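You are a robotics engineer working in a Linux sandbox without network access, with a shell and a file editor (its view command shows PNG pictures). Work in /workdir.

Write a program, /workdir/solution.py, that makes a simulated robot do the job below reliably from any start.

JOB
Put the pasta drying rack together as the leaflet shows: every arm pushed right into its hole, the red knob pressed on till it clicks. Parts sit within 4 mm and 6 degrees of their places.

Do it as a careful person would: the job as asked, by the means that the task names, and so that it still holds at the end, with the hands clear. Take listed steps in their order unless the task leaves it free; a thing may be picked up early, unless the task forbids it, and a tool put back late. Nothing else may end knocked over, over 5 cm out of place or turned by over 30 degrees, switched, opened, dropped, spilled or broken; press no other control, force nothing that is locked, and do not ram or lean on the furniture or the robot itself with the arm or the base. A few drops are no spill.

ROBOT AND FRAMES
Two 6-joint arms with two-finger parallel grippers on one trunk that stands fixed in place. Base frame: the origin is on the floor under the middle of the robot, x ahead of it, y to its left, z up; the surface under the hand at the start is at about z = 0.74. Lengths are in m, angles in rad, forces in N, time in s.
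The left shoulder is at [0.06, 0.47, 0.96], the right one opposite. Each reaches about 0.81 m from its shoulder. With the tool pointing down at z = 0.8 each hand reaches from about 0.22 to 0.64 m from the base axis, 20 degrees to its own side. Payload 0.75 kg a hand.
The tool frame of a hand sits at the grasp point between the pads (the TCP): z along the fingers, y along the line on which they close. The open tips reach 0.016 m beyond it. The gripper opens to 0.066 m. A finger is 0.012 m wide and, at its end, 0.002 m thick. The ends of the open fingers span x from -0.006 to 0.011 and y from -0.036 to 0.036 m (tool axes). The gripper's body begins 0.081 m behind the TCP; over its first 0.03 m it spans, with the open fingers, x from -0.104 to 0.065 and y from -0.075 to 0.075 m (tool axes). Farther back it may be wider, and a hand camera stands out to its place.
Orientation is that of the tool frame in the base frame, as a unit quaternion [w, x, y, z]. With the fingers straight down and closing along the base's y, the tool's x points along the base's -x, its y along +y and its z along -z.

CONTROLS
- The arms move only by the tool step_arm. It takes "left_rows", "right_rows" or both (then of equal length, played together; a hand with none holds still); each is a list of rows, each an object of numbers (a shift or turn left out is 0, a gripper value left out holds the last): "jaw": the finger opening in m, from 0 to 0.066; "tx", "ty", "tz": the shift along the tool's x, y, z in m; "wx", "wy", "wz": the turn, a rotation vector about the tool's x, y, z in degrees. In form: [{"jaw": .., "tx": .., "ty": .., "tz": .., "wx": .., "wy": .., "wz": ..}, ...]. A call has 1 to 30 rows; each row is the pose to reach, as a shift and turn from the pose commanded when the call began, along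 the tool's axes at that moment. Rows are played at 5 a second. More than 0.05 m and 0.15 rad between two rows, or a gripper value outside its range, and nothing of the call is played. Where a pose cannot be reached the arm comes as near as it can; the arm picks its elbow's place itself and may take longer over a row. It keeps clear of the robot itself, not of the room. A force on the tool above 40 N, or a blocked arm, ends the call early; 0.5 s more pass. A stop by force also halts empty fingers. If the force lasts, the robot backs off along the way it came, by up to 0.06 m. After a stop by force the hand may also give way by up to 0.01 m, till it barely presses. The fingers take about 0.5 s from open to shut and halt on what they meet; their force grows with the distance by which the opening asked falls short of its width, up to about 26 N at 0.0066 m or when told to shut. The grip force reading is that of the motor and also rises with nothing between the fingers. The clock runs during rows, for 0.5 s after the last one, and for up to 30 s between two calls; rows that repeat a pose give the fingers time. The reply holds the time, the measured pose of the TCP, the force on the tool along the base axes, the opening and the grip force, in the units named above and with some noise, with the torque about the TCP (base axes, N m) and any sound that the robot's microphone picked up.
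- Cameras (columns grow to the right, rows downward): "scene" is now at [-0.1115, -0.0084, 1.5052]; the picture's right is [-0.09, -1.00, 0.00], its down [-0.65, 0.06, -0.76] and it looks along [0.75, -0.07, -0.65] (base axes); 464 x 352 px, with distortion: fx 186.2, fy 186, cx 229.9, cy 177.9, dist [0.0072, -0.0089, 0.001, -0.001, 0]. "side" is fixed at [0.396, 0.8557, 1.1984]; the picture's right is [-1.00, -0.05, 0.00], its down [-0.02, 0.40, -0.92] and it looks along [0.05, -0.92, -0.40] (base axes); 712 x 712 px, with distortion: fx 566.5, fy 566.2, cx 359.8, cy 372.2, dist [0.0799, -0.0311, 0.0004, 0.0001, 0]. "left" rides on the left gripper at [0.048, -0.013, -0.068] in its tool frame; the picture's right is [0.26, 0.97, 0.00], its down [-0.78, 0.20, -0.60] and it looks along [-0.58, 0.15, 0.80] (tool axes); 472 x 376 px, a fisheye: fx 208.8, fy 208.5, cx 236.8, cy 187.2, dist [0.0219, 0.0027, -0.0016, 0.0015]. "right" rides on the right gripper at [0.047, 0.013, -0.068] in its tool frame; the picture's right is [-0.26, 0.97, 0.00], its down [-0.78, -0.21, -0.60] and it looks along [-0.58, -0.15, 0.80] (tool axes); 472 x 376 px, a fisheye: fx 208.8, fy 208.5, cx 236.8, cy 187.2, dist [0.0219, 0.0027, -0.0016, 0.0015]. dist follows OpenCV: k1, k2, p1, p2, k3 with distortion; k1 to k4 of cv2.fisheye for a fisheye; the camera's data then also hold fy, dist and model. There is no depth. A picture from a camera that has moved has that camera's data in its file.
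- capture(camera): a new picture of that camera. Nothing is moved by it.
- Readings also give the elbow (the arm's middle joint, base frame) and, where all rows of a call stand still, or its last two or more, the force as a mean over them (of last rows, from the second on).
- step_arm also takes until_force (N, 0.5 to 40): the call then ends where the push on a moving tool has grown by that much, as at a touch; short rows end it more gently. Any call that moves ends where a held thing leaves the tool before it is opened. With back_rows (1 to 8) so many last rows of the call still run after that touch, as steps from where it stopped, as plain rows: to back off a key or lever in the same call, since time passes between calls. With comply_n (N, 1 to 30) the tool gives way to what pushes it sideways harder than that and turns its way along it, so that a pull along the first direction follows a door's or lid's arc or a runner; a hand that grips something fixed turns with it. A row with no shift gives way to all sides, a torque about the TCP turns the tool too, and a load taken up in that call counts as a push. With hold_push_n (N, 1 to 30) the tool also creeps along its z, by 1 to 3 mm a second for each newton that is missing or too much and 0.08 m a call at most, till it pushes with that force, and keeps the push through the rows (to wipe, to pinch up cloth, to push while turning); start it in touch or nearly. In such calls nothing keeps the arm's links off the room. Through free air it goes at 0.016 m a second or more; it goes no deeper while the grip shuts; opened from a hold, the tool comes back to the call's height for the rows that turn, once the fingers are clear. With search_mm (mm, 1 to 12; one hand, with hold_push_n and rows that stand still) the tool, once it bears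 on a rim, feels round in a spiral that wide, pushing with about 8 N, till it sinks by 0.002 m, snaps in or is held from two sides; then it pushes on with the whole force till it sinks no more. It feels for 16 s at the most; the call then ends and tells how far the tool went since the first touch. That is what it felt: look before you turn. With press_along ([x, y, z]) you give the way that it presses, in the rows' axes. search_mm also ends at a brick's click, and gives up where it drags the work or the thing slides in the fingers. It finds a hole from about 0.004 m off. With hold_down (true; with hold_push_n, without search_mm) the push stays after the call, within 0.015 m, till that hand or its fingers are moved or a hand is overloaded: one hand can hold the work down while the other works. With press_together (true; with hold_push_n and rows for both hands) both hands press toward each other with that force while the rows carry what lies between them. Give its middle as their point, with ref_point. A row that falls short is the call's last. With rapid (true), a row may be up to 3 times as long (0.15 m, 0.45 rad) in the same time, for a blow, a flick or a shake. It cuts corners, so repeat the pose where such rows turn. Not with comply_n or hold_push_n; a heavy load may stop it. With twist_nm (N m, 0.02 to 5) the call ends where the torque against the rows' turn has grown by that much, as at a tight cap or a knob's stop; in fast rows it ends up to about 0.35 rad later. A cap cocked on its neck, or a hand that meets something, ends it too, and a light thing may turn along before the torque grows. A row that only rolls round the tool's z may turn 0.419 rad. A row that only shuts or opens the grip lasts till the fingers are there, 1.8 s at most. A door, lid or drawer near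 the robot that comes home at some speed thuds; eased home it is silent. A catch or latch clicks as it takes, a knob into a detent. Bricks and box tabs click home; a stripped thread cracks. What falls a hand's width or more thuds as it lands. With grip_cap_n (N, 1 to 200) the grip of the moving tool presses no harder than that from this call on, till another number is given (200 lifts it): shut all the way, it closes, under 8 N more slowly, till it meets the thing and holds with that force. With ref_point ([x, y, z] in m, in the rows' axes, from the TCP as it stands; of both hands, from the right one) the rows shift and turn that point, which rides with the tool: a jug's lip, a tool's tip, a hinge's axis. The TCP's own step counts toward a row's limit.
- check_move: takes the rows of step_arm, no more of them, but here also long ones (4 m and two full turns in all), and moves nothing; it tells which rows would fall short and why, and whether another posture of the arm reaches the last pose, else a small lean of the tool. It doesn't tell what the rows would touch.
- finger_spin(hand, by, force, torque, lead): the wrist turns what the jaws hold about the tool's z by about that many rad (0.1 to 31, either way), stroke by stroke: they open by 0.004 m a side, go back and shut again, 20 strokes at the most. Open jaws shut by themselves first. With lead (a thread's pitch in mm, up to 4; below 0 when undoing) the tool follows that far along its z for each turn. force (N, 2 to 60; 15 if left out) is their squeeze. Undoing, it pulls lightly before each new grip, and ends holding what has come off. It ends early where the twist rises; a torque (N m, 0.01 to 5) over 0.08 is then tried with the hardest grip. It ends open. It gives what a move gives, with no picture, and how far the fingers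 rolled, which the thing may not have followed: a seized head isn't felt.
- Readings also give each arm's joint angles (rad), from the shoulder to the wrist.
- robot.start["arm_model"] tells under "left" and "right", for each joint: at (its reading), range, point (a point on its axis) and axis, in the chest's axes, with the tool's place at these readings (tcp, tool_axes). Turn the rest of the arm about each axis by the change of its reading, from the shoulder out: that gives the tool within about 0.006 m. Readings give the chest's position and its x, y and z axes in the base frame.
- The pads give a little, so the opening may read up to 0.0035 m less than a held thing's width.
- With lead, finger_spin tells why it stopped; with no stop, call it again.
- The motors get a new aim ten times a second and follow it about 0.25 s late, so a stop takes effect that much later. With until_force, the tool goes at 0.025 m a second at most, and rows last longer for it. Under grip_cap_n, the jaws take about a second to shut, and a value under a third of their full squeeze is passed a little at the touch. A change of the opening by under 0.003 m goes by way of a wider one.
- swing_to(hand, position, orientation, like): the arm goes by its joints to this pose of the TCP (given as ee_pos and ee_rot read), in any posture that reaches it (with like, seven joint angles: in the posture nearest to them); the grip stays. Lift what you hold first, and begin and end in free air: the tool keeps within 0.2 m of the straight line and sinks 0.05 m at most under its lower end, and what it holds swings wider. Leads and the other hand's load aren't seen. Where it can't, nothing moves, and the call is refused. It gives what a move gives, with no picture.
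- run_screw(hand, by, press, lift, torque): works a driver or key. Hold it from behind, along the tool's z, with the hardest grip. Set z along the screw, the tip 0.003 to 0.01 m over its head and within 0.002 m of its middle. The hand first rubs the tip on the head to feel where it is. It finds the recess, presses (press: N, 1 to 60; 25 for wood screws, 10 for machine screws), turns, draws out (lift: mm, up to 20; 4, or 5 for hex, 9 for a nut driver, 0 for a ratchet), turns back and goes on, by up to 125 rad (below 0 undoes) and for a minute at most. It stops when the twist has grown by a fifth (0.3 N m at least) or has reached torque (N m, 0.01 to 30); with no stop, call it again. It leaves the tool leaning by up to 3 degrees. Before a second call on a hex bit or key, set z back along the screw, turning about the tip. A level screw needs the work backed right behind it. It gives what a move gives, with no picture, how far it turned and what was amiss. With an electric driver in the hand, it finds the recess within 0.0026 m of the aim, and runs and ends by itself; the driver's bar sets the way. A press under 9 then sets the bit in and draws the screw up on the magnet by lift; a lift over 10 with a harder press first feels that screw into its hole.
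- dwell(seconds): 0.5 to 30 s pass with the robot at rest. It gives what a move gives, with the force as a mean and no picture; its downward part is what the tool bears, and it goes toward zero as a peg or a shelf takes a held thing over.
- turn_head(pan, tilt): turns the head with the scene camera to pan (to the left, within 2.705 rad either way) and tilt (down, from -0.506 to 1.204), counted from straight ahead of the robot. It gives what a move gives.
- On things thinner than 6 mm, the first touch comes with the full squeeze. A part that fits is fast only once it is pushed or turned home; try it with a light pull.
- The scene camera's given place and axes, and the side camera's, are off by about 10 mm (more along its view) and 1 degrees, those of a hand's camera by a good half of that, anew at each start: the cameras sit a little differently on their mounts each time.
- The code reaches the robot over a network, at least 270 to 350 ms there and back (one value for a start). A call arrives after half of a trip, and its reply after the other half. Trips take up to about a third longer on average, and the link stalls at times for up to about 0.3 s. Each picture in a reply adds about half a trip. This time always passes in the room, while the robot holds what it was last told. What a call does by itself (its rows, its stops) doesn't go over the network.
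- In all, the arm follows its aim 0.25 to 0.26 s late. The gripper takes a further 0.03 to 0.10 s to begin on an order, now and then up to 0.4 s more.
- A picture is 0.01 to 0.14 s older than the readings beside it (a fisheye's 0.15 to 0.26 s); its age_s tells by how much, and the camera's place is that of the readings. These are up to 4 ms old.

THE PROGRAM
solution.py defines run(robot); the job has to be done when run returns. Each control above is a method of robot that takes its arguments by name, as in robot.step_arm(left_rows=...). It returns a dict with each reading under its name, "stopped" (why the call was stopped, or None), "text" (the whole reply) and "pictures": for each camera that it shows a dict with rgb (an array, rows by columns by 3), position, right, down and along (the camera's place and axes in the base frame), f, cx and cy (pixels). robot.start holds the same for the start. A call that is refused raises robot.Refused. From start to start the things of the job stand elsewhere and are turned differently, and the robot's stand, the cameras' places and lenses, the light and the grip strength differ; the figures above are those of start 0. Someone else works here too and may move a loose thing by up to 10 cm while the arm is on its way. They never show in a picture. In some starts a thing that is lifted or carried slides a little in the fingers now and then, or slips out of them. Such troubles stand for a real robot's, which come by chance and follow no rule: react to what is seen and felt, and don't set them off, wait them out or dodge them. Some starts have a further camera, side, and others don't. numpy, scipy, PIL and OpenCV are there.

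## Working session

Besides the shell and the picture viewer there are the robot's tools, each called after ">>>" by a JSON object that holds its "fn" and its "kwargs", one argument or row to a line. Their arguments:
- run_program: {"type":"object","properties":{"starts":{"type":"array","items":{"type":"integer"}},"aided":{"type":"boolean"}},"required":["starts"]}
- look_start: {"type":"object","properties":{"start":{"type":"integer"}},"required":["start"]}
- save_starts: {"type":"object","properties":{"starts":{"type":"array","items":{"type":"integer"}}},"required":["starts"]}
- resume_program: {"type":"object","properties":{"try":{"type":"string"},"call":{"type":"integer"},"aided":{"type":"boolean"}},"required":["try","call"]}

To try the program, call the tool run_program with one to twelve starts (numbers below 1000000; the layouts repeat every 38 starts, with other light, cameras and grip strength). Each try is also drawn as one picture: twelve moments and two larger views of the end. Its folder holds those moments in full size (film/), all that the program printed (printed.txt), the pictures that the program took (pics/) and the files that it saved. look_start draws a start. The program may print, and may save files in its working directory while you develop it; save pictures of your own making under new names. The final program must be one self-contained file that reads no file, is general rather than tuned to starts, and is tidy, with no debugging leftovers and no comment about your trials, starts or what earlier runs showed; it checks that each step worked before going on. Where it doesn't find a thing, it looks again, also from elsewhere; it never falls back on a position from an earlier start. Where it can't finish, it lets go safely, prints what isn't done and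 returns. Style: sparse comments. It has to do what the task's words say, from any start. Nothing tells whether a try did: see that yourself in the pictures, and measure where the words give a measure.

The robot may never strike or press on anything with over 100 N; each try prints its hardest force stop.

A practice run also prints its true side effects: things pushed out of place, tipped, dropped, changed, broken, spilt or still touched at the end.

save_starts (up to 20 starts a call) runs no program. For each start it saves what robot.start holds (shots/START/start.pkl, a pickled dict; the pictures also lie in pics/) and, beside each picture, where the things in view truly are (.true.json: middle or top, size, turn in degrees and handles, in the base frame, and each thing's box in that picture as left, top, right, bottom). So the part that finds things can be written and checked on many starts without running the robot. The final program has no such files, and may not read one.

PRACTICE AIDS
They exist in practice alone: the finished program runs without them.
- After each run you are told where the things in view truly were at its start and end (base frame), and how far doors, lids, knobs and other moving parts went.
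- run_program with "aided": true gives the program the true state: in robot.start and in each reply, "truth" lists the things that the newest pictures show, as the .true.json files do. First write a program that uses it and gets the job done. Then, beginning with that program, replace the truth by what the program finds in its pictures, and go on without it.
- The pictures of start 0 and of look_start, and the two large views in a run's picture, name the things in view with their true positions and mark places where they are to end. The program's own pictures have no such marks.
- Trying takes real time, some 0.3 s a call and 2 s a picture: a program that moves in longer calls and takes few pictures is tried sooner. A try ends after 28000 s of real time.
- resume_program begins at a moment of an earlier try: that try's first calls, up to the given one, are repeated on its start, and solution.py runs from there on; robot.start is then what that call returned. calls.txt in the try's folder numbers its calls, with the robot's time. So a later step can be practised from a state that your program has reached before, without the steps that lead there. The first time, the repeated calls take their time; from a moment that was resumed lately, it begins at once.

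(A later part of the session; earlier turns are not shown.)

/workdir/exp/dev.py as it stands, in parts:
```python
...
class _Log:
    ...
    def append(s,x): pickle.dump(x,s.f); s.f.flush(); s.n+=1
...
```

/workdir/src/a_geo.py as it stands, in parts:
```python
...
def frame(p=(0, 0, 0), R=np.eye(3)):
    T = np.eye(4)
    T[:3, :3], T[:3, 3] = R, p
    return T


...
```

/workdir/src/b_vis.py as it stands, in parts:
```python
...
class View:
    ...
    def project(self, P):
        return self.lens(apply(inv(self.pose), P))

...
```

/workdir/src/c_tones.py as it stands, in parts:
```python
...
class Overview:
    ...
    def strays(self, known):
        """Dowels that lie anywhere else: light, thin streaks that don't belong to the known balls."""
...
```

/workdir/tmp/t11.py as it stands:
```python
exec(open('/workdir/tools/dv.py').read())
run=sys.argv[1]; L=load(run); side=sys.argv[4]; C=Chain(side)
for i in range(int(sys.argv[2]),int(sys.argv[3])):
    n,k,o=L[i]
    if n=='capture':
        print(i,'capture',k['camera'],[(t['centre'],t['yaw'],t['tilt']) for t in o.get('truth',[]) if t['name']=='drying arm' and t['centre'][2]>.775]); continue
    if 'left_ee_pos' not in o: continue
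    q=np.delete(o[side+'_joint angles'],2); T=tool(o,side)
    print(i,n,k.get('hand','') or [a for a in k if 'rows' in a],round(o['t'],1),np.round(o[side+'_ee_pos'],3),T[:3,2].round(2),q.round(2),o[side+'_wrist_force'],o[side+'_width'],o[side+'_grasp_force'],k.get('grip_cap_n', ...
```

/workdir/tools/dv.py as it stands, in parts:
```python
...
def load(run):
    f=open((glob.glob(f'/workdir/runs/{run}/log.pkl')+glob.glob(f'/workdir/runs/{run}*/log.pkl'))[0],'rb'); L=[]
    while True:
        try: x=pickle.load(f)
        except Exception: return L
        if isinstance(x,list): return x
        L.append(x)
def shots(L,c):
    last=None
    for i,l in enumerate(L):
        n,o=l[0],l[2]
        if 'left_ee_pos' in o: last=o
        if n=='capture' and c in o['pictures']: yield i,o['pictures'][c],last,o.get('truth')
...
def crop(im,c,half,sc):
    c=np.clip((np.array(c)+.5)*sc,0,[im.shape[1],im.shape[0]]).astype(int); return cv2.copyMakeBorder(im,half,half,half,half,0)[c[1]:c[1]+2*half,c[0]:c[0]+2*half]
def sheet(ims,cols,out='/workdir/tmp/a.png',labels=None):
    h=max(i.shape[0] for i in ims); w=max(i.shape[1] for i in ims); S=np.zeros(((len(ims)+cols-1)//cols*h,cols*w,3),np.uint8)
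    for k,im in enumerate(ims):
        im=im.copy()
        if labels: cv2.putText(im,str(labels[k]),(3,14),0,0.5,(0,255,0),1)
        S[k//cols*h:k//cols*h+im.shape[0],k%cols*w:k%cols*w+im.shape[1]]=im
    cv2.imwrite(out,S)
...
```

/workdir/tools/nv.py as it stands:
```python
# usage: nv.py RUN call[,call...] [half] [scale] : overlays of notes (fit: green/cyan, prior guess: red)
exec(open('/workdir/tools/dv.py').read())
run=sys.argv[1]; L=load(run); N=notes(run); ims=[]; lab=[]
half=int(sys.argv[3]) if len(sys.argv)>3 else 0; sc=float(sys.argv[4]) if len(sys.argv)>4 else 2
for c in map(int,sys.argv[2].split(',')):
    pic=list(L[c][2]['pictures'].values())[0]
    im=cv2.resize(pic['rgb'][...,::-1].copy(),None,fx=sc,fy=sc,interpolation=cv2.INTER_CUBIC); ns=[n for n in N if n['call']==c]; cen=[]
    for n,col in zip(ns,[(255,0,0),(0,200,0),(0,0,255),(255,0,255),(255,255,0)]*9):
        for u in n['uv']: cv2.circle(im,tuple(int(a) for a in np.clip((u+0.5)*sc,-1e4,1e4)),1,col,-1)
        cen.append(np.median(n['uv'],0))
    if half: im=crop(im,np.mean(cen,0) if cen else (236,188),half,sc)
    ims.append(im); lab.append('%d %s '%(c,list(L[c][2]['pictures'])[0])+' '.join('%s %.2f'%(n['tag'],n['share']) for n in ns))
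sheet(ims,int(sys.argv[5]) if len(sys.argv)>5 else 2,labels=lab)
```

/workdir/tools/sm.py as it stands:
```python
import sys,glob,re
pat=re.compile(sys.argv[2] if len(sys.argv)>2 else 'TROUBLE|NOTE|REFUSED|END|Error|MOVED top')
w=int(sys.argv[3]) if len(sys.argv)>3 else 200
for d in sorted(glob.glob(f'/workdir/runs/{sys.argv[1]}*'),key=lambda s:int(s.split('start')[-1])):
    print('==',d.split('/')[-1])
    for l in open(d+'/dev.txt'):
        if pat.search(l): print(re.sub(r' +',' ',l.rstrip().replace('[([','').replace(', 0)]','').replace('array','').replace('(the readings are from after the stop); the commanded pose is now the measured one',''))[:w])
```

>>> {"fn": "run_program", "kwargs": {
  "starts": [184,186,187,188,192,227],
  "aided": true
}}

```text
start 184: the program ran to its end; ended at 803 s after 556 calls; force stops 0; side effects: none; picture: runs/054_start184/film.png
truly, at the start (base frame, m): rack foot middle [0.411, -0.027, 0.753], turned 94.0 degrees; rack post middle [0.446, 0.202, 0.862], turned 54.0 degrees; drying arm middle [0.299, 0.33, 0.77], turned -90.0 degrees; drying arm middle [0.301, -0.27, 0.77], turned -90.0 degrees; drying arm middle [0.347, 0.33, 0.77], turned -90.0 degrees; drying arm middle [0.349, -0.27, 0.77], turned -90.0 degrees; drying arm middle [0.395, 0.33, 0.77], turned -90.0 degrees; drying arm middle [0.397, -0.27, 0.77], turned -90.0 degrees; drying arm middle [0.443, 0.33, 0.77], turned -90.0 degrees; drying arm middle [0.445, -0.27, 0.77], turned -90.0 degrees; top knob middle [0.554, -0.338, 0.773], turned 177.0 degrees; drying board middle [0.425, 0.33, 0.756], turned -90.0 degrees; drying board middle [0.425, -0.27, 0.754], turned -90.0 degrees
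truly, at the end (base frame, m): rack foot middle [0.44, -0.021, 0.753], turned -167.0 degrees; rack post middle [0.44, -0.021, 0.867], turned -168.0 degrees; drying arm middle [0.375, 0.15, 0.746], turned 42.0 degrees; drying arm middle [0.495, -0.058, 0.865], turned -34.0 degrees; drying arm middle [0.375, -0.036, 0.848], turned -167.0 degrees; drying arm middle [0.349, -0.275, 0.77], turned -89.0 degrees; drying arm middle [0.509, 0.143, 0.746], turned -34.0 degrees; drying arm middle [0.397, -0.274, 0.77], turned -89.0 degrees; drying arm middle [0.427, 0.044, 0.881], turned 101.0 degrees; drying arm middle [0.445, -0.273, 0.77], turned -89.0 degrees; top knob middle [0.555, -0.34, 0.773], turned 178.0 degrees; drying board middle [0.425, 0.33, 0.756], turned -90.0 degrees; drying board middle [0.425, -0.274, 0.754], turned -89.0 degrees

start 186: the program ran to its end; ended at 641 s after 455 calls; force stops 0; side effects: none; picture: runs/054_start186/film.png
truly, at the start (base frame, m): rack foot middle [0.547, 0.029, 0.753], turned 177.0 degrees; rack post middle [0.325, 0.338, 0.862], turned 131.0 degrees; drying arm middle [0.399, 0.28, 0.77], turned -90.0 degrees; drying arm middle [0.397, -0.26, 0.77], turned -111.0 degrees; drying arm middle [0.447, 0.28, 0.77], turned -90.0 degrees; drying arm middle [0.442, -0.277, 0.77], turned -111.0 degrees; drying arm middle [0.495, 0.28, 0.77], turned -90.0 degrees; drying arm middle [0.487, -0.294, 0.77], turned -111.0 degrees; drying arm middle [0.543, 0.28, 0.77], turned -90.0 degrees; drying arm middle [0.531, -0.311, 0.77], turned -111.0 degrees; top knob middle [0.597, -0.406, 0.773], turned 172.0 degrees; drying board middle [0.525, 0.28, 0.756], turned -90.0 degrees
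truly, at the end (base frame, m): rack foot middle [0.462, -0.024, 0.753], turned -76.0 degrees; rack post middle [0.462, -0.024, 0.867], turned -166.0 degrees; drying arm middle [0.397, -0.042, 0.848], turned 15.0 degrees; drying arm middle [0.52, -0.057, 0.865], turned 151.0 degrees; drying arm middle [0.446, 0.04, 0.881], turned -76.0 degrees; drying arm middle [0.442, -0.277, 0.77], turned -111.0 degrees; drying arm middle [0.496, 0.281, 0.77], turned -91.0 degrees; drying arm middle [0.487, -0.295, 0.77], turned -111.0 degrees; drying arm middle [0.543, 0.28, 0.77], turned -90.0 degrees; drying arm middle [0.532, -0.312, 0.77], turned -111.0 degrees; top knob middle [0.597, -0.406, 0.773], turned 172.0 degrees; drying board middle [0.513, -0.305, 0.754], turned -111.0 degrees

start 187: the program ran to its end; ended at 695 s after 474 calls; force stops 0; side effects: none; picture: runs/054_start187/film.png
truly, at the start (base frame, m): rack foot middle [0.468, -0.082, 0.753], turned -112.0 degrees; rack post middle [0.285, 0.245, 0.862], turned -53.0 degrees; drying arm middle [0.362, 0.21, 0.77], turned -86.0 degrees; drying arm middle [0.376, -0.353, 0.77], turned -92.0 degrees; drying arm middle [0.41, 0.213, 0.77], turned -86.0 degrees; drying arm middle [0.424, -0.355, 0.77], turned -92.0 degrees; drying arm middle [0.458, 0.216, 0.77], turned -86.0 degrees; drying arm middle [0.472, -0.357, 0.77], turned -92.0 degrees; drying arm middle [0.506, 0.219, 0.77], turned -86.0 degrees; drying arm middle [0.52, -0.359, 0.77], turned -92.0 degrees; top knob middle [0.675, -0.311, 0.761], turned 167.0 degrees; drying board middle [0.488, 0.218, 0.756], turned -86.0 degrees; drying board middle [0.5, -0.358, 0.754], turned -92.0 degrees
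truly, at the end (base frame, m): rack foot middle [0.478, -0.032, 0.753], turned -17.0 degrees; rack post middle [0.478, -0.032, 0.867], turned -16.0 degrees; drying arm middle [0.448, 0.027, 0.865], turned 117.0 degrees; drying arm middle [0.459, -0.095, 0.881], turned 73.0 degrees; drying arm middle [0.407, 0.213, 0.77], turned -86.0 degrees; drying arm middle [0.425, -0.355, 0.77], turned -92.0 degrees; drying arm middle [0.455, 0.216, 0.77], turned -86.0 degrees; drying arm middle [0.519, -0.357, 0.77], turned -92.0 degrees; drying arm middle [0.503, 0.22, 0.77], turned -86.0 degrees; drying arm middle [0.542, -0.05, 0.848], turned -16.0 degrees; top knob middle [0.675, -0.311, 0.761], turned 167.0 degrees; drying board middle [0.501, -0.358, 0.754], turned -92.0 degrees

start 188: the program ran to its end; ended at 708 s after 493 calls; force stops 0; side effects: none; picture: runs/054_start188/film.png
truly, at the start (base frame, m): rack foot middle [0.463, 0.039, 0.753], turned 64.0 degrees; rack post middle [0.514, 0.187, 0.862], turned -2.0 degrees; drying arm middle [0.299, 0.38, 0.77], turned -90.0 degrees; drying arm middle [0.333, -0.184, 0.77], turned -96.0 degrees; drying arm middle [0.347, 0.38, 0.77], turned -90.0 degrees; drying arm middle [0.381, -0.189, 0.77], turned -96.0 degrees; drying arm middle [0.395, 0.38, 0.77], turned -90.0 degrees; drying arm middle [0.429, -0.194, 0.77], turned -96.0 degrees; drying arm middle [0.443, 0.38, 0.77], turned -90.0 degrees; drying arm middle [0.476, -0.199, 0.77], turned -96.0 degrees; top knob middle [0.603, -0.258, 0.773], turned 158.0 degrees; drying board middle [0.425, 0.38, 0.756], turned -90.0 degrees; drying board middle [0.456, -0.197, 0.754], turned -96.0 degrees
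truly, at the end (base frame, m): rack foot middle [0.468, 0.019, 0.753], turned 169.0 degrees; rack post middle [0.468, 0.019, 0.867], turned -11.0 degrees; drying arm middle [0.3, 0.388, 0.77], turned 90.0 degrees; drying arm middle [0.534, 0.008, 0.848], turned 170.0 degrees; drying arm middle [0.347, 0.38, 0.77], turned -90.0 degrees; drying arm middle [0.429, -0.374, 0.746], turned -128.0 degrees; drying arm middle [0.395, 0.38, 0.77], turned -90.0 degrees; drying arm middle [0.457, -0.046, 0.881], turned 80.0 degrees; drying arm middle [0.432, 0.075, 0.865], turned 123.0 degrees; drying arm middle [0.478, -0.199, 0.77], turned -96.0 degrees; top knob middle [0.604, -0.258, 0.773], turned 158.0 degrees; drying board middle [0.425, 0.38, 0.756], turned -90.0 degrees

start 192: the program ran to its end; ended at 904 s after 615 calls; force stops 0; side effects: none; picture: runs/054_start192/film.png
truly, at the start (base frame, m): rack foot middle [0.388, 0.034, 0.753], turned -103.0 degrees; rack post middle [0.661, 0.045, 0.862], turned 81.0 degrees; drying arm middle [0.315, 0.308, 0.77], turned -86.0 degrees; drying arm middle [0.343, -0.256, 0.77], turned -87.0 degrees; drying arm middle [0.363, 0.312, 0.77], turned -86.0 degrees; drying arm middle [0.391, -0.253, 0.77], turned -87.0 degrees; drying arm middle [0.411, 0.316, 0.77], turned -86.0 degrees; drying arm middle [0.439, -0.251, 0.77], turned -87.0 degrees; drying arm middle [0.459, 0.319, 0.77], turned -86.0 degrees; drying arm middle [0.487, -0.248, 0.77], turned -87.0 degrees; top knob middle [0.658, -0.237, 0.761], turned 89.0 degrees; drying board middle [0.441, 0.318, 0.756], turned -86.0 degrees; drying board middle [0.467, -0.249, 0.754], turned -87.0 degrees
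truly, at the end (base frame, m): rack foot middle [0.454, -0.025, 0.753], turned 10.0 degrees; rack post middle [0.454, -0.025, 0.867], turned -171.0 degrees; drying arm middle [0.388, -0.034, 0.848], turned -172.0 degrees; drying arm middle [0.509, -0.062, 0.865], turned 146.0 degrees; drying arm middle [0.445, 0.04, 0.881], turned 97.0 degrees; drying arm middle [0.391, -0.254, 0.77], turned -87.0 degrees; drying arm middle [0.319, 0.311, 0.768], turned -83.0 degrees; drying arm middle [0.439, -0.251, 0.77], turned -87.0 degrees; drying arm middle [0.448, 0.338, 0.77], turned -91.0 degrees; drying arm middle [0.487, -0.248, 0.77], turned -87.0 degrees; top knob middle [0.658, -0.237, 0.761], turned 89.0 degrees; drying board middle [0.43, 0.339, 0.756], turned -91.0 degrees; drying board middle [0.467, -0.249, 0.754], turned -87.0 degrees

start 227: the program ran to its end; ended at 941 s after 637 calls; force stops 7, the hardest at 51 N; side effects: none; picture: runs/054_start227/film.png
truly, at the start (base frame, m): rack foot middle [0.556, -0.019, 0.753], turned 146.0 degrees; rack post middle [0.771, 0.147, 0.862], turned -28.0 degrees; drying arm middle [0.448, 0.297, 0.77], turned -78.0 degrees; drying arm middle [0.465, -0.255, 0.77], turned -94.0 degrees; drying arm middle [0.495, 0.307, 0.77], turned -78.0 degrees; drying arm middle [0.513, -0.258, 0.77], turned -94.0 degrees; drying arm middle [0.542, 0.316, 0.77], turned -78.0 degrees; drying arm middle [0.561, -0.262, 0.77], turned -94.0 degrees; drying arm middle [0.589, 0.326, 0.77], turned -78.0 degrees; drying arm middle [0.609, -0.265, 0.77], turned -94.0 degrees; top knob middle [0.717, -0.209, 0.773], turned 139.0 degrees; drying board middle [0.572, 0.323, 0.756], turned -78.0 degrees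; drying board middle [0.588, -0.264, 0.754], turned -94.0 degrees
truly, at the end (base frame, m): rack foot middle [0.473, 0.046, 0.753], turned 169.0 degrees; rack post middle [0.473, 0.046, 0.867], turned -11.0 degrees; drying arm middle [0.437, 0.102, 0.865], turned 123.0 degrees; drying arm middle [0.538, 0.034, 0.848], turned 170.0 degrees; drying arm middle [0.494, 0.306, 0.77], turned -78.0 degrees; drying arm middle [0.519, -0.254, 0.77], turned -95.0 degrees; drying arm middle [0.541, 0.316, 0.77], turned -78.0 degrees; drying arm middle [0.445, -0.148, 0.746], turned -142.0 degrees; drying arm middle [0.588, 0.326, 0.77], turned -78.0 degrees; drying arm middle [0.461, -0.019, 0.881], turned 79.0 degrees; top knob middle [0.724, -0.208, 0.773], turned 138.0 degrees
```

```bash
cd /workdir && python tools/sm.py 054 'TROUBLE|NOTE(?!.*snap)|DROP|SWING|PUT BACK|STRAYS' 150 | grep -v "Trouble('dropped')" | sed -e "s/\[('set.*//" | cut -c1-150
```

```text
== 054_start184
 116 DROP at [0.3643 0.1385 0.8547]
 124 STRAYS [] [(' arm', [0.375, 0.15, 0.746], 42.0)]
 228 STRAYS [] [(' arm', [0.375, 0.15, 0.746], 42.0)]
 260 SWING 33
 265 TROUBLE Stuck('the arm sits badly in the fingers') 
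 276 PUT BACK
 279 STRAYS 0.464, 0.068], 128), ([0.5, 0.02], 128)] [(' arm', [0.375, 0.15, 0.746], 42.0)]
 279 TROUBLE Trouble('the stray arm is out of reach') 
 282 STRAYS 0.464, 0.068], 124)] [(' arm', [0.375, 0.15, 0.746], 42.0)]
 282 TROUBLE Trouble('the stray arm is out of reach') 
 285 STRAYS 0.464, 0.068], 124)] [(' arm', [0.375, 0.15, 0.746], 42.0)]
 424 STRAYS [] [(' arm', [0.375, 0.15, 0.746], 42.0)]
 497 DROP at [0.4014 0.2415 0.902 ]
 505 STRAYS [] [(' arm', [0.375, 0.15, 0.746], 42.0), (' arm', [0.509, 0.143, 0.746], -34.0)]
 556 STRAYS 0.596, -0.08], 160)] [(' arm', [0.375, 0.15, 0.746], 42.0), (' arm', [0.509, 0.143, 0.746], -34.0)]
== 054_start186
 113 DROP at [0.4456 0.2231 0.9044]
 114 NOTE step_arm ['heard: thud']
 121 STRAYS 0.504, 0.144], 132), ([0.468, 0.192], 124)] [(' arm', [0.497, 0.148, 0.753], -53.0)]
 148 PUT BACK
 242 SWING 40
 247 TROUBLE Stuck('the arm sits badly in the fingers') 
 256 PUT BACK
 352 DROP at [0.4324 0.1213 0.886 ]
 360 STRAYS 0.416, 0.144], 68), ([0.448, 0.204], 56), ([0.388, 0.088], 60), ([0.592, 0.64], 88)] [(' arm', [0.409, 0.145, 0.753], 70.0)]
 385 PUT BACK
== 054_start187
 126 DROP at [ 0.5332 -0.3486 0.8489]
 134 STRAYS 0.588, -0.364], 80), ([0.664, -0.4], 92), ([0.58, -0.424], 92), ([0.6, -0.304], 88)] [(' arm', [0.583, -0.358, 0.758], -103.0)]
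 162 PUT BACK
 248 SWING 40
 253 TROUBLE Stuck('the arm sits badly in the fingers') 
 262 PUT BACK
 384 DROP at [ 0.4432 -0.1465 0.8848]
 392 STRAYS 0.452, -0.136], 64), ([0.668, -0.404], 92), ([0.48, -0.42], 0), ([0.428, -0.192], 68)] [(' arm', [0.433, -0.165, 0.76], 73.0)]
 419 PUT BACK
== 054_start188
 103 DROP at [ 0.397 -0.1269 0.9187]
 104 NOTE step_arm ['heard: thud']
 111 STRAYS 0.424, -0.12], 168), ([0.364, -0.112], 172)] [(' arm', [0.41, -0.121, 0.782], 170.0)]
 135 PUT BACK
 220 SWING 44
 225 TROUBLE Stuck('the arm sits badly in the fingers') 
 236 PUT BACK
 251 TROUBLE Stuck('the arm sits badly in the fingers') 
 261 PUT BACK
 381 DROP at [ 0.3852 -0.1998 0.8814]
 382 NOTE step_arm ['heard: thud']
 404 TROUBLE Stuck('the arm sits badly in the fingers') 
 414 PUT BACK
 432 NOTE swing_to ['stopped (right hand): the held thing left the tool; the commanded pose is now the measured one']
 433 TROUBLE Trouble('the right arm was stopped on its way') 
 437 STRAYS [] [(' arm', [0.429, -0.374, 0.746], -128.0)]
 493 STRAYS 0.472, -0.08], 4)] [(' arm', [0.429, -0.374, 0.746], -128.0)]
== 054_start192
 136 DROP at [0.3651 0.2206 0.8881]
 144 STRAYS 0.384, 0.14], 172), ([0.512, -0.024], 172), ([0.24, -0.32], 88), ([0.612, -0.208], 88)] [(' arm', [0.389, 0.142, 0.746], -7.0)]
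 172 PUT BACK
 267 SWING 48
 272 TROUBLE Stuck('the arm sits badly in the fingers') 
 281 PUT BACK
 379 DROP at [0.374 0.3057 0.844 ]
 387 STRAYS 0.62, -0.068], 148), ([0.396, 0.288], 92), ([0.336, 0.256], 4), ([0.24, -0.244], 88)] [(' arm', [0.386, 0.286, 0.767], -93.0)]
 387 TROUBLE Trouble('the stray arm is out of reach') 
 390 STRAYS 0.62, -0.068], 148), ([0.396, 0.292], 92), ([0.612, -0.2], 92), ([0.24, -0.328], 88)] [(' arm', [0.386, 0.286, 0.767], -93.0)]
 417 PUT BACK
 420 STRAYS [] [(' arm', [0.381, 0.286, 0.767], -92.0)]
 434 TROUBLE Stuck('the arm sits badly in the fingers') 
 449 PUT BACK
 452 STRAYS [] [(' arm', [0.373, 0.312, 0.767], -97.0), (' arm', [0.306, 0.313, 0.767], -94.0)]
 465 TROUBLE Stuck('the arm sits badly in the fingers') 
 474 PUT BACK
 477 STRAYS 0.328, 0.324], 96), ([0.62, -0.068], 148), ([0.244, 0.316], 92), ([0.588, 0.312], 88)] [(' arm', [0.373, 0.312, 0.767], -97.0), (' arm', [
 499 PUT BACK
 502 STRAYS 0.324, 0.32], 116), ([0.62, -0.068], 148), ([0.288, 0.372], 128), ([0.244, 0.304], 88)] [(' arm', [0.372, 0.312, 0.767], -97.0), (' arm', 
 516 TROUBLE Stuck('the arm sits badly in the fingers') 
 525 PUT BACK
 528 STRAYS 0.328, 0.312], 116), ([0.62, -0.068], 148), ([0.288, 0.38], 124), ([0.244, 0.316], 92)] [(' arm', [0.314, 0.311, 0.768], -67.0)]
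 549 PUT BACK
 552 STRAYS 0.328, 0.316], 100), ([0.62, -0.068], 148), ([0.244, 0.3], 88), ([0.312, 0.384], 108)] [(' arm', [0.319, 0.311, 0.768], -83.0)]
 615 STRAYS 0.328, 0.316], 100), ([0.624, -0.084], 148), ([0.436, -0.048], 8), ([0.244, 0.304], 88)] [(' arm', [0.319, 0.311, 0.768], -83.0)]
== 054_start227
 70 NOTE step_arm ['stopped in row 3 (left hand): the force on the tool passed its limit at 40 N ']
 71 TROUBLE Trouble('the left arm was stopped: stopped in row 3 (left hand): the force on the tool passed its limit at 40 N ') 
 72 NOTE step_arm ['stopped in row 3 (left hand): the force on the tool passed its limit at 40 N ']
 75 NOTE step_arm ['stopped in row 4 (left hand): the force on the tool passed its limit at 40 N ']
 76 TROUBLE Trouble('the left arm was stopped: stopped in row 4 (left hand): the force on the tool passed its limit at 40 N ') 
 148 DROP at [ 0.4464 -0.2076 0.8509]
 156 STRAYS 0.384, -0.124], 28), ([0.344, 0.036], 92), ([0.332, -0.156], 32), ([0.748, -0.32], 88)] [(' arm', [0.396, -0.12, 0.746], -151.0)]
 166 NOTE step_arm ['stopped in row 2 (right hand): the force on the tool passed its limit at 40 N ']
 167 TROUBLE Trouble('the right arm was stopped: stopped in row 2 (right hand): the force on the tool passed its limit at 40 N ') 
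 173 STRAYS 0.384, -0.124], 28), ([0.344, 0.028], 92), ([0.332, -0.156], 32), ([0.748, -0.32], 84)] [(' arm', [0.396, -0.12, 0.746], -151.0)]
 194 TROUBLE Trouble('the fingers missed the stray arm') 
 201 STRAYS 0.384, -0.124], 28), ([0.344, 0.036], 92), ([0.332, -0.156], 32), ([0.748, -0.32], 88)] [(' arm', [0.396, -0.12, 0.746], -151.0)]
 216 NOTE step_arm ['stopped in row 1 (right hand): the force on the tool passed its limit at 40 N ']
 217 TROUBLE Trouble('the right arm was stopped: stopped in row 1 (right hand): the force on the tool passed its limit at 40 N ') 
 223 STRAYS 0.384, -0.124], 28), ([0.344, 0.024], 92), ([0.332, -0.156], 32), ([0.748, -0.324], 88)] [(' arm', [0.396, -0.12, 0.746], -151.0)]
 223 TROUBLE Trouble('the stray arm is out of reach') 
 226 STRAYS 0.384, -0.124], 28), ([0.344, 0.032], 92), ([0.332, -0.156], 32), ([0.344, 0.484], 88)] [(' arm', [0.396, -0.12, 0.746], -151.0)]
 246 TROUBLE Trouble('the fingers missed the stray arm') 
 251 STRAYS 0.384, -0.124], 28), ([0.344, 0.04], 92), ([0.332, -0.156], 32), ([0.748, -0.32], 88)] [(' arm', [0.396, -0.12, 0.746], -151.0)]
 280 PUT BACK
 368 SWING 61
 373 TROUBLE Stuck('the arm sits badly in the fingers') 
 382 PUT BACK
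 472 DROP at [ 0.4455 -0.1217 0.884 ]
 473 NOTE step_arm ['heard: thud']
 479 STRAYS 0.396, -0.18], 44), ([0.344, 0.052], 88), ([0.44, -0.136], 48), ([0.748, -0.324], 88)] [(' arm', [0.441, -0.145, 0.746], -137.0)]
 492 NOTE step_arm ['stopped in row 2 (right hand): the force on the tool passed its limit at 51 N ']
 493 TROUBLE Trouble('the right arm was stopped: stopped in row 2 (right hand): the force on the tool passed its limit at 51 N ') 
 499 STRAYS 0.436, -0.144], 40), ([0.344, 0.052], 88), ([0.392, -0.188], 48), ([0.752, -0.32], 84)] [(' arm', [0.441, -0.145, 0.746], -137.0)]
 512 NOTE step_arm ['stopped in row 2 (right hand): the force on the tool passed its limit at 50 N ']
 513 TROUBLE Trouble('the right arm was stopped: stopped in row 2 (right hand): the force on the tool passed its limit at 50 N ') 
 519 STRAYS 0.636, -0.268], 84), ([0.404, -0.172], 44), ([0.344, 0.036], 92), ([0.752, -0.324], 84)] [(' arm', [0.441, -0.145, 0.746], -137.0)]
 543 PUT BACK
 546 STRAYS 0.404, -0.172], 44), ([0.344, 0.052], 88), ([0.756, -0.32], 88), ([0.452, -0.136], 36)] [(' arm', [0.441, -0.145, 0.746], -137.0)]
 637 STRAYS 0.44, -0.148], 36), ([0.344, 0.044], 88), ([0.552, -0.052], 76), ([0.392, -0.184], 40)] [(' arm', [0.445, -0.148, 0.746], -142.0)]
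```

```bash
cd /workdir && sed -n '/^ 236 PUT/,/^ 262 /p;/^ 381 DROP/,/^ 437 /p' runs/054_start188/dev.txt | cut -c1-150; python tmp/t11.py 054_start188 424 435 right | cut -c1-200;  python tools/nv.py 054_start188 251,404,430 0 1.2 3
```

```text
 236 PUT BACK
 239 SURVEY t=354 real=330 foot [0.464 0.02 ] [([0.458, 0.024, 0.753], 144.0, 0)] {'post': 0, 'arm': 7, 'knob': 1, 'stray arm': 0} {0: 29.1}
 239   place [0.47 0.05] [0.464 0.02 ]
 241    see arm 0.95 0 [-0.3 -3.6  6.7  0.3 -0.8 -0.3]
 243    see arm 0.91 0 [-0.3 -0.6 -0.3  0.1  0.7 -0.1]
 249   gripped left arm 0.0105 [-0.2  0.  -0.2  0.1 -0.  -0. ]
 251    wider held arm 0.47 0.79 2.9 13.0 [ 13.    0.3   1.    0.7 -24.1  -0. ] [-1.5  0.5  5.1  1.4 -3.9  0. ]
 251    see held arm 0.79 2 [ 13.    0.3   1.    0.7 -24.1  -0. ]
 251 TROUBLE Stuck('the arm sits badly in the fingers') [('set_dowel', 1826), ('insert_dowel', 1777)]
 254    see held arm 0.86 0 [ 0.1  0.   0.7  0.4  1.2 -0. ]
 261 PUT BACK
 264 SURVEY t=392 real=365 foot [0.464 0.02 ] [([0.458, 0.024, 0.753], 144.0, 0)] {'post': 0, 'arm': 7, 'knob': 1, 'stray arm': 0} {0: 29.1}
 264   place [0.47 0.05] [0.464 0.02 ]
 267    see arm 0.95 0 [ 0.7 -0.7  6.1 -0.8 -0.2 -0.1]
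 269    see arm 0.89 0 [-1.3 -0.6 -0.4  0.1  0.2 -0.1]
 275   gripped left arm 0.0109 [-0.1  0.   0.2 -0.1  0.1  0.1]
 277    see held arm 0.78 7 [ 2.2  1.9  4.6  3.3 -5.4  0. ]
 287    see held arm 0.79 0 [-0.2  0.3 -3.  -0.2 -2.   0. ]
 288    see arm 0.85 5 [ 14.6   6.7 -11.2   2.5 -13.3   0. ]
 288      cmp 0.84 0.85 [ -5.2   0.9 -49.7   3.1 -15.3   0. ] sd [ 1.4 10.8  3.8  1.5  0.3] read [ -2.9  -2.7 -36.5   0.6  -2. ]
 288    see hole 0.41 1 [ 6.  -5.1  2.8  0.9 -4.7 -0.3]
 290    wider held arm 0.62 0.83 2.6 15.3 [-1.4 -0.4 -1.7 -0.5 10.5 -0. ] [-0.9 -0.9 -8.3 -1.6  3.2 -0. ]
 291      cmp 0.84 0.81 [ -0.5   4.6 -13.5   1.1  -0.4   0. ] sd [ 2.3 10.5  1.1  1.4  0.4] read [ -0.8   2.8 -13.5  -0.4   0. ]
 291    see hole 0.42 4 [ 3.1  3.5  0.6  3.2 -4.7 -0.5]
 293    wider held arm 0.69 0.95 5.8 16.1 [ 4.  -1.6 -2.7 -1.5  4.  -0. ] [-0.7 -0.6 -5.1 -1.7  2.7  0. ]
 294      cmp 0.83 0.82 [ -0.2  -0.4 -11.4  -0.9   0.2   0. ] sd [ 2.3 10.   1.2  1.5  0.4] read [  0.    1.1 -14.2  -0.3   0. ]
 294    see hole 0.45 8 [-8.7  3.6 -4.9 -0.4  0.8 -1.9]
 297      cmp 0.81 0.84 [ -0.3  -1.7 -11.4  -0.5   0.    0. ] sd [2.3 9.9 1.  1.5 0.4] read [ -0.1  -1.  -13.3   0.2   0.1]
 297    see hole 0.41 2 [-9.4  3.9 -2.3  3.7  0.4 -0.6]
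 300      cmp 0.80 0.87 [ -0.7  -0.7 -10.8  -0.8   0.    0. ] sd [ 2.3 10.   0.8  1.5  0.4] read [ -0.4   0.3 -12.6  -0.1  -0.2]
 300    see hole 0.45 2 [-9.1  3.3 -1.4  3.6  0.5 -0.7]
 301       creep [-0.3 -0.4 -6.5]
 302       creep [ 0.5  0.1 -4.2]
 303       creep [-0.6  0.3 -1.4]
 304       creep [0.  1.4 0.6]
 305       creep [0.1 2.1 4.2]
 306    progress [-3.9  8.2] [ 1.9 -0.3] 28N {0: 28.8, 1: 4.2} [3]
 310    see arm 0.86 7 [ 4.6  3.2 -2.6  0.6 -6.2 -0. ]
 310      cmp 0.83 0.86 [ -2.5   0.  -21.1   1.2  -6.1   0. ] sd [ 2.2 10.2  1.8  1.4  0.4] read [  0.9  -1.1 -14.5   0.2   0.1]
 310    see hole 0.34 2 [-4.9  3.1 -0.5  4.1 -0.2 -0.6]
 313      cmp 0.82 0.88 [ 0.7 -1.3 -6.9 -1.5  0.4  0. ] sd [ 2.4 10.1  0.6  1.4  0.4] read [  0.4   0.  -12.2  -0.3   0. ]
 313    see hole 0.48 1 [-6.8  0.9 -1.3  1.9  0.6 -0.5]
 313      cmp 0.48 0.80 [ 0.1  4.5 -5.4 -2.  -1.4  0. ] sd [3.2 1.1 2.  2.  1.8] read [  0.4   0.  -12.2  -0.3   0. ]
 316      cmp 0.82 0.96 [-2.7 -3.3 -8.4 -3.3  0.7  0. ] sd [2.2 9.8 0.7 1.4 0.4] read [ -1.5   1.  -13.4  -0.2  -0.1]
 316      cmp 0.62 0.79 [-4.5 -3.7 -5.6 -3.1  1.3  0. ] sd [2.9 0.6 1.8 1.2 1.8] read [ -1.5   1.  -13.4  -0.2  -0.1]
 319      cmp 0.83 0.93 [  0.6   0.5 -11.6  -0.2   0.    0. ] sd [ 2.4 10.2  0.5  1.5  0.4] read [  0.4   0.2 -12.    0.1  -0.1]
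 319    see hole 0.60 1 [-1.9  0.5 -1.2 -1.1  0.3  0.7]
 319      cmp 0.60 0.78 [-0.9 -0.2 -8.8  0.5  0.6  0. ] sd [3.  0.8 1.9 1.4 1.8] read [  0.4   0.2 -12.    0.1  -0.1]
 320       creep [ 0.2 -0.8 -7.1]
 321       creep [ 0.8 -0.6 -4. ]
 322       creep [ 0.3  0.3 -2.9]
 323       creep [0.1 0.3 0.6]
 324       creep [-0.3  0.   4.6]
 325       creep [-0.3  0.6  7.4]
 326    progress [7.4 0. ] [-0.3  0.6] 28N {0: 28.9, 1: 6.0} [0]
 329    progress [30.4  2.5] [-0.1  1.1] 4N {0: 28.5, 1: 28.3} [2]
 331    progress [33.   3.4] [0.5 2.2] 2N {0: 28.9, 1: 28.2} [2]
 333    progress [37.7  6.3] [0.1 2.9] 2N {0: 28.8, 1: 28.2} [3]
 339    see rack 0.77 0 [ 2.3 -0.2 -4.1  0.3 -0.7 -0.1]
 339    see arm 2 0.83 0 [ 0.4 -0.   5.9 -0.  -0.2  0. ]
 339   gauge 1 27.9 {0: 29.0, 1: 29.2}
 339 STEP set_dowel (2,)
 345 SURVEY t=494 real=469 foot [0.468 0.016] [([0.462, 0.019, 0.753], 144.0, 0)] {'post': 0, 'arm': 6, 'knob': 1, 'stray arm': 0} {0: 29.0, 1: 29.2}
 345 TURN 27 -37 [([0.462, 0.019, 0.867], -36.0, 0)]
 350    see post 0.84 0 [ 0.2 -0.7 -0.2 -0.2  0.1 -0.6]
 355   gripped right post 0.0392 [0.4 0.  0.5 0.3 0.2 0.2]
 355   place [0.47 0.06] [0.468 0.016]
 361   turned [0.4762 0.0126] -12 [([0.468, 0.019, 0.867], -11.0, 0)] [([0.468, 0.019, 0.753], 169.0, 0)]
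 363   place [0.47 0.06] [0.468 0.016]
 368    see arm 0.92 0 [-0.3  2.2  7.1  1.7 -1.   0.2]
 371    see arm 0.92 0 [-0.1  0.2 -1.1 -0.1  0.4  0.1]
 378   gripped right arm 0.0109 [-0.4  0.   0.3  0.  -0.   0.1]
 380    see held arm 0.93 0 [-0.1  0.4  0.2  0.2  0.1  0. ]
 381 DROP at [ 0.3852 -0.1998  0.8814]
 381 DROP at [ 0.3852 -0.1998  0.8814]
 382 NOTE step_arm ['heard: thud']
 382 NOTE step_arm ['heard: thud']
 384 TROUBLE Trouble('dropped') [('set_dowel', 1826), ('insert_dowel', 1780), ('g', 1961), ('before_bring', 2025)]
 384 TROUBLE Trouble('dropped') [('set_dowel', 1826), ('insert_dowel', 1780), ('g', 1961), ('before_bring', 2025)]
 389 SURVEY t=564 real=522 foot [0.476 0.02 ] [([0.468, 0.019, 0.753], 169.0, 0)] {'post': 0, 'arm': 6, 'knob': 1, 'stray arm': 0} {0: 28.9, 1: 28.4}
 389 SURVEY t=564 real=522 foot [0.476 0.02 ] [([0.468, 0.019, 0.753], 169.0, 0)] {'post': 0, 'arm': 6, 'knob': 1, 'stray arm': 0} {0: 28.9, 1: 28.4}
 389   place [0.47 0.05] [0.476 0.02 ]
 389   place [0.47 0.05] [0.476 0.02 ]
 393    see arm 0.90 0 [-0.3  0.4  5.1  1.7 -1.   0.1]
 393    see arm 0.90 0 [-0.3  0.4  5.1  1.7 -1.   0.1]
 396    see arm 0.90 0 [-0.5  0.6 -1.1 -0.1  0.2  0.1]
 396    see arm 0.90 0 [-0.5  0.6 -1.1 -0.1  0.2  0.1]
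 402   gripped right arm 0.0109 [-0.2 -0.  -0.6 -0.2  0.  -0.4]
 402   gripped right arm 0.0109 [-0.2 -0.  -0.6 -0.2  0.  -0.4]
 404    wider held arm 0.50 0.84 1.8 11.9 [ 12.   -0.4   0.7  -0.6 -26.2  -0. ] [-0.5 -0.6  3.7 -2.3 -5.2 -0. ]
 404    wider held arm 0.50 0.84 1.8 11.9 [ 12.   -0.4   0.7  -0.6 -26.2  -0. ] [-0.5 -0.6  3.7 -2.3 -5.2 -0. ]
 404    see held arm 0.84 2 [ 12.   -0.4   0.7  -0.6 -26.2  -0. ]
 404    see held arm 0.84 2 [ 12.   -0.4   0.7  -0.6 -26.2  -0. ]
 404 TROUBLE Stuck('the arm sits badly in the fingers') [('set_dowel', 1826), ('insert_dowel', 1777)]
 404 TROUBLE Stuck('the arm sits badly in the fingers') [('set_dowel', 1826), ('insert_dowel', 1777)]
 407    see held arm 0.81 0 [ 0.1  0.  -0.2  0.2 -0.6 -0. ]
 407    see held arm 0.81 0 [ 0.1  0.  -0.2  0.2 -0.6 -0. ]
 414 PUT BACK
 414 PUT BACK
 417 SURVEY t=606 real=554 foot [0.476 0.02 ] [([0.468, 0.019, 0.753], 169.0, 0)] {'post': 0, 'arm': 6, 'knob': 1, 'stray arm': 0} {0: 28.9, 1: 28.4}
 417 SURVEY t=606 real=554 foot [0.476 0.02 ] [([0.468, 0.019, 0.753], 169.0, 0)] {'post': 0, 'arm': 6, 'knob': 1, 'stray arm': 0} {0: 28.9, 1: 28.4}
 417   place [0.47 0.05] [0.476 0.02 ]
 417   place [0.47 0.05] [0.476 0.02 ]
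 420    see arm 0.90 0 [-0.3 -1.3  6.9  1.8 -1.1 -0.1]
 420    see arm 0.90 0 [-0.3 -1.3  6.9  1.8 -1.1 -0.1]
 422    see arm 0.93 0 [-0.5  1.  -1.2 -0.1  0.5  0.2]
 422    see arm 0.93 0 [-0.5  1.  -1.2 -0.1  0.5  0.2]
 428   gripped right arm 0.0109 [-0.1 -0.  -0.3 -0.1 -0.2  0.2]
 428   gripped right arm 0.0109 [-0.1 -0.  -0.3 -0.1 -0.2  0.2]
 430    see held arm 0.89 0 [-0.2  0.2  0.1 -0.1 -0.2  0. ]
 430    see held arm 0.89 0 [-0.2  0.2  0.1 -0.1 -0.2  0. ]
 432 NOTE swing_to ['stopped (right hand): the held thing left the tool; the commanded pose is now the measured one']
 432 NOTE swing_to ['stopped (right hand): the held thing left the tool; the commanded pose is now the measured one']
 433 TROUBLE Trouble('the right arm was stopped on its way') [('set_dowel', 1826), ('insert_dowel', 1780), ('g', 1962), ('bring', 1619), ('watch', 147
 433 TROUBLE Trouble('the right arm was stopped on its way') [('set_dowel', 1826), ('insert_dowel', 1780), ('g', 1962), ('bring', 1619), ('watch', 147
 437 SURVEY t=634 real=575 foot [0.476 0.02 ] [([0.468, 0.019, 0.753], 169.0, 0)] {'post': 0, 'arm': 5, 'knob': 1, 'stray arm': 0} {0: 28.9, 1: 28.4}
 437 SURVEY t=634 real=575 foot [0.476 0.02 ] [([0.468, 0.019, 0.753], 169.0, 0)] {'post': 0, 'arm': 5, 'knob': 1, 'stray arm': 0} {0: 28.9, 1: 28.4}
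 437   STRAYS [] [(' arm', [0.429, -0.374, 0.746], -128.0)]
 437   place [0.47 0.05] [0.476 0.02 ]
 440    see arm 0.91 0 [-1.5  1.1  8.5  1.3 -1.   0.2]
 443    see arm 0.93 0 [ 0.4  1.2 -0.6  0.   0.5  0.2]
 449   gripped right arm 0.0109 [-0.3  0.  -0.2  0.1 -0.1 -0. ]
 451    see held arm 0.89 0 [-0.6  0.4 -1.3  0.2 -0.1  0. ]
 460    see held arm 0.90 0 [-0.2 -0.1 -0.3  0.  -0.4 -0. ]
 461    see arm 0.95 0 [ 1.8  0.6  1.8  0.6  0.8 -0. ]
 461      cmp 0.82 0.95 [  0.5  -2.4 -35.    0.3   0.6   0. ] sd [2.9 9.8 1.3 1.8 0.6] read [ -2.3  -2.1 -36.7  -0.4  -0.3]
 461    see hole 0.54 0 [ 3.4 -0.5 -0.1  0.2 -0.2 -0.3]
 461      cmp 0.54 0.90 [  0.2   0.2 -34.   -0.    0.8   0. ] sd [3.4 2.6 2.3 2.7 2.6] read [ -2.3  -2.1 -36.7  -0.4  -0.3]
 464      cmp 0.81 0.91 [  2.    1.3 -11.2  -0.2   0.2   0. ] sd [2.6 8.8 0.5 1.4 0.5] read [  1.5   2.3 -12.5  -0.1   0.2]
 464      cmp 0.88 0.93 [  2.4   1.3 -11.8  -2.3   0.6   0. ] sd [3.  0.8 1.8 0.7 1.7] read [  1.5   2.3 -12.5  -0.1   0.2]
 467      cmp 0.82 0.91 [  1.1   1.6 -11.5   1.7   0.5   0. ] sd [2.5 8.8 0.5 1.3 0.4] read [  2.    1.1 -12.6  -0.   -0.2]
 467      cmp 0.90 0.92 [  1.9   1.6 -12.8  -0.4   0.6   0. ] sd [2.9 0.8 1.8 0.6 1.7] read [  2.    1.1 -12.6  -0.   -0.2]
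 468       creep [-0.5 -0.6 -8. ]
 469       creep [-0.3 -0.7 -4.1]
 470       creep [-0.2 -0.1 -3.5]
 471       creep [-2.  -0.7 -0.5]
 472       creep [-1.5 -0.1  4.6]
 473       creep [-1.9 -0.2  8.6]
 474    progress [ 8.6 -0. ] [-2.   0.1] 25N {0: 29.1, 1: 28.4, 2: 7.5} [0]
 477    progress [30.5  2.1] [-1.8 -1. ] 3N {0: 28.8, 1: 28.4, 2: 29.6} [1]
 479    progress [32.4  4.2] [-1.5 -1.5] 2N {0: 28.7, 1: 29.2, 2: 28.4} [2]
 481    progress [38.   4.4] [-1.3 -1.6] 3N {0: 29.5, 1: 28.6, 2: 28.4} [2]
 487    see rack 0.71 0 [ 4.8 -1.9  1.2  0.1 -0.8  0.3]
 487    see arm 3 0.87 1 [ 0.4 -0.1  8.3 -0.2 -0.4 -0. ]
 487   gauge 2 30.3 {0: 28.1, 1: 28.4, 2: 29.1}
 487 STEP stand_clear ()
 493 SURVEY t=707 real=639 foot [0.476 0.02 ] [([0.468, 0.019, 0.753], 169.0, 0)] {'post': 0, 'arm': 4, 'knob': 1, 'stray arm': 1} {0: 28.1, 1: 28.4, 
 493   STRAYS [([0.472, -0.08], 4)] [(' arm', [0.429, -0.374, 0.746], -128.0)]
 493 END real=639 {'step_arm': 303, 'swing_to': 159, 'capture': 128, 'turn_head': 1}
424 capture right [([0.533, 0.007, 0.848], 170.0, 11), ([0.432, 0.075, 0.865], 123.0, 12)]
425 step_arm ['right_rows'] 617.5 [ 0.333 -0.194  0.772] [-0.09 -0.57 -0.82] [ 0.93  0.8   1.47 -0.28  1.44 -0.39] [9.0, 12.5, -7.6] 0.0416 0.1  
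426 step_arm ['right_rows'] 619.0 [ 0.333 -0.194  0.772] [-0.09 -0.57 -0.82] [ 0.93  0.79  1.47 -0.28  1.44 -0.39] [8.7, 11.2, -6.0] 0.0185 0.2 200 
427 step_arm ['right_rows'] 620.8 [ 0.332 -0.194  0.772] [-0.09 -0.57 -0.82] [ 0.93  0.79  1.48 -0.27  1.43 -0.39] [8.0, 11.8, -0.1] 0.0112 9.5 4 
428 step_arm ['right_rows'] 622.1 [ 0.332 -0.195  0.772] [-0.09 -0.57 -0.82] [ 0.93  0.79  1.48 -0.27  1.44 -0.39] [0.4, 0.2, -0.2] 0.0109 25.1 200 
429 step_arm ['right_rows'] 624.7 [ 0.331 -0.195  0.822] [-0.09 -0.57 -0.82] [ 0.93  0.69  1.48 -0.27  1.53 -0.41] [2.5, 3.4, -6.9] 0.0109 25.3  
430 capture right [([0.533, 0.007, 0.848], 170.0, 11), ([0.333, -0.186, 0.82], -96.0, 10), ([0.432, 0.075, 0.865], 123.0, 12)]
431 swing_to right 627.4 [ 0.385 -0.306  1.002] [ 0.11 -0.14 -0.98] [ 0.57  0.02  1.75 -0.19  1.35 -0.11] [10.4, 7.7, 2.2] 0.0 22.1  
432 swing_to right 628.4 [ 0.384 -0.307  1.004] [ 0.12 -0.14 -0.98] [ 0.56  0.01  1.76 -0.19  1.35 -0.1 ] [-5.4, -3.5, -1.4] 0.0 21.7  STOP
433 swing_to right 629.5 [ 0.384 -0.307  1.004] [ 0.12 -0.14 -0.98] [ 0.56  0.01  1.76 -0.19  1.35 -0.1 ] [3.9, 3.2, 2.5] 0.0 21.4  
434 step_arm ['left_rows'] 630.8 [ 0.384 -0.307  1.004] [ 0.12 -0.14 -0.98] [ 0.56  0.01  1.76 -0.19  1.35 -0.1 ] [4.6, 2.4, 2.4] 0.0 21.3 200 
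```

```bash
cd /workdir && cat > tmp/t27.py <<'E'
exec(open('/workdir/tools/dv.py').read())
# collect head pictures with strays, with truth
S=[]
for d in sorted(glob.glob('runs/05[014]*')+glob.glob('runs/049_start132')):
    L=load(d[5:]); st=pickle.loads(list(pickle.load(open(d+'/states.pkl','rb')).values())[-1])[2]; last=None
    for i,pic,o,truth in shots(L,'scene'):
        loose=[t for t in truth if t['name']=='drying arm' and .7<t['centre'][2]<.8 and not .767<t['centre'][2]<.7765]
        key=[np.round(t['centre'],2).tolist() for t in loose]
        if loose and key!=last: S.append((d[5:],i,pic,st['skew'],truth,loose))
        last=key
pickle.dump(S,open('tmp/strays.pkl','wb')); print(len(S))
ims=[];lab=[]
for name,i,pic,skew,truth,loose in S:
    v=View(pic); v.pose=frame(skew)@v.pose
    for t in loose:
        if t['centre'][2]<.75:
            uv=v.project(np.array([t['centre']]))[0]
            ims.append(crop(cv2.resize(pic['rgb'][...,::-1],None,fx=4,fy=4,interpolation=cv2.INTER_CUBIC),uv,120,4)); lab.append('%s %d'%(name,i))
sheet(ims,6,labels=lab)
E
python tmp/t27.py
```

```text
61
```

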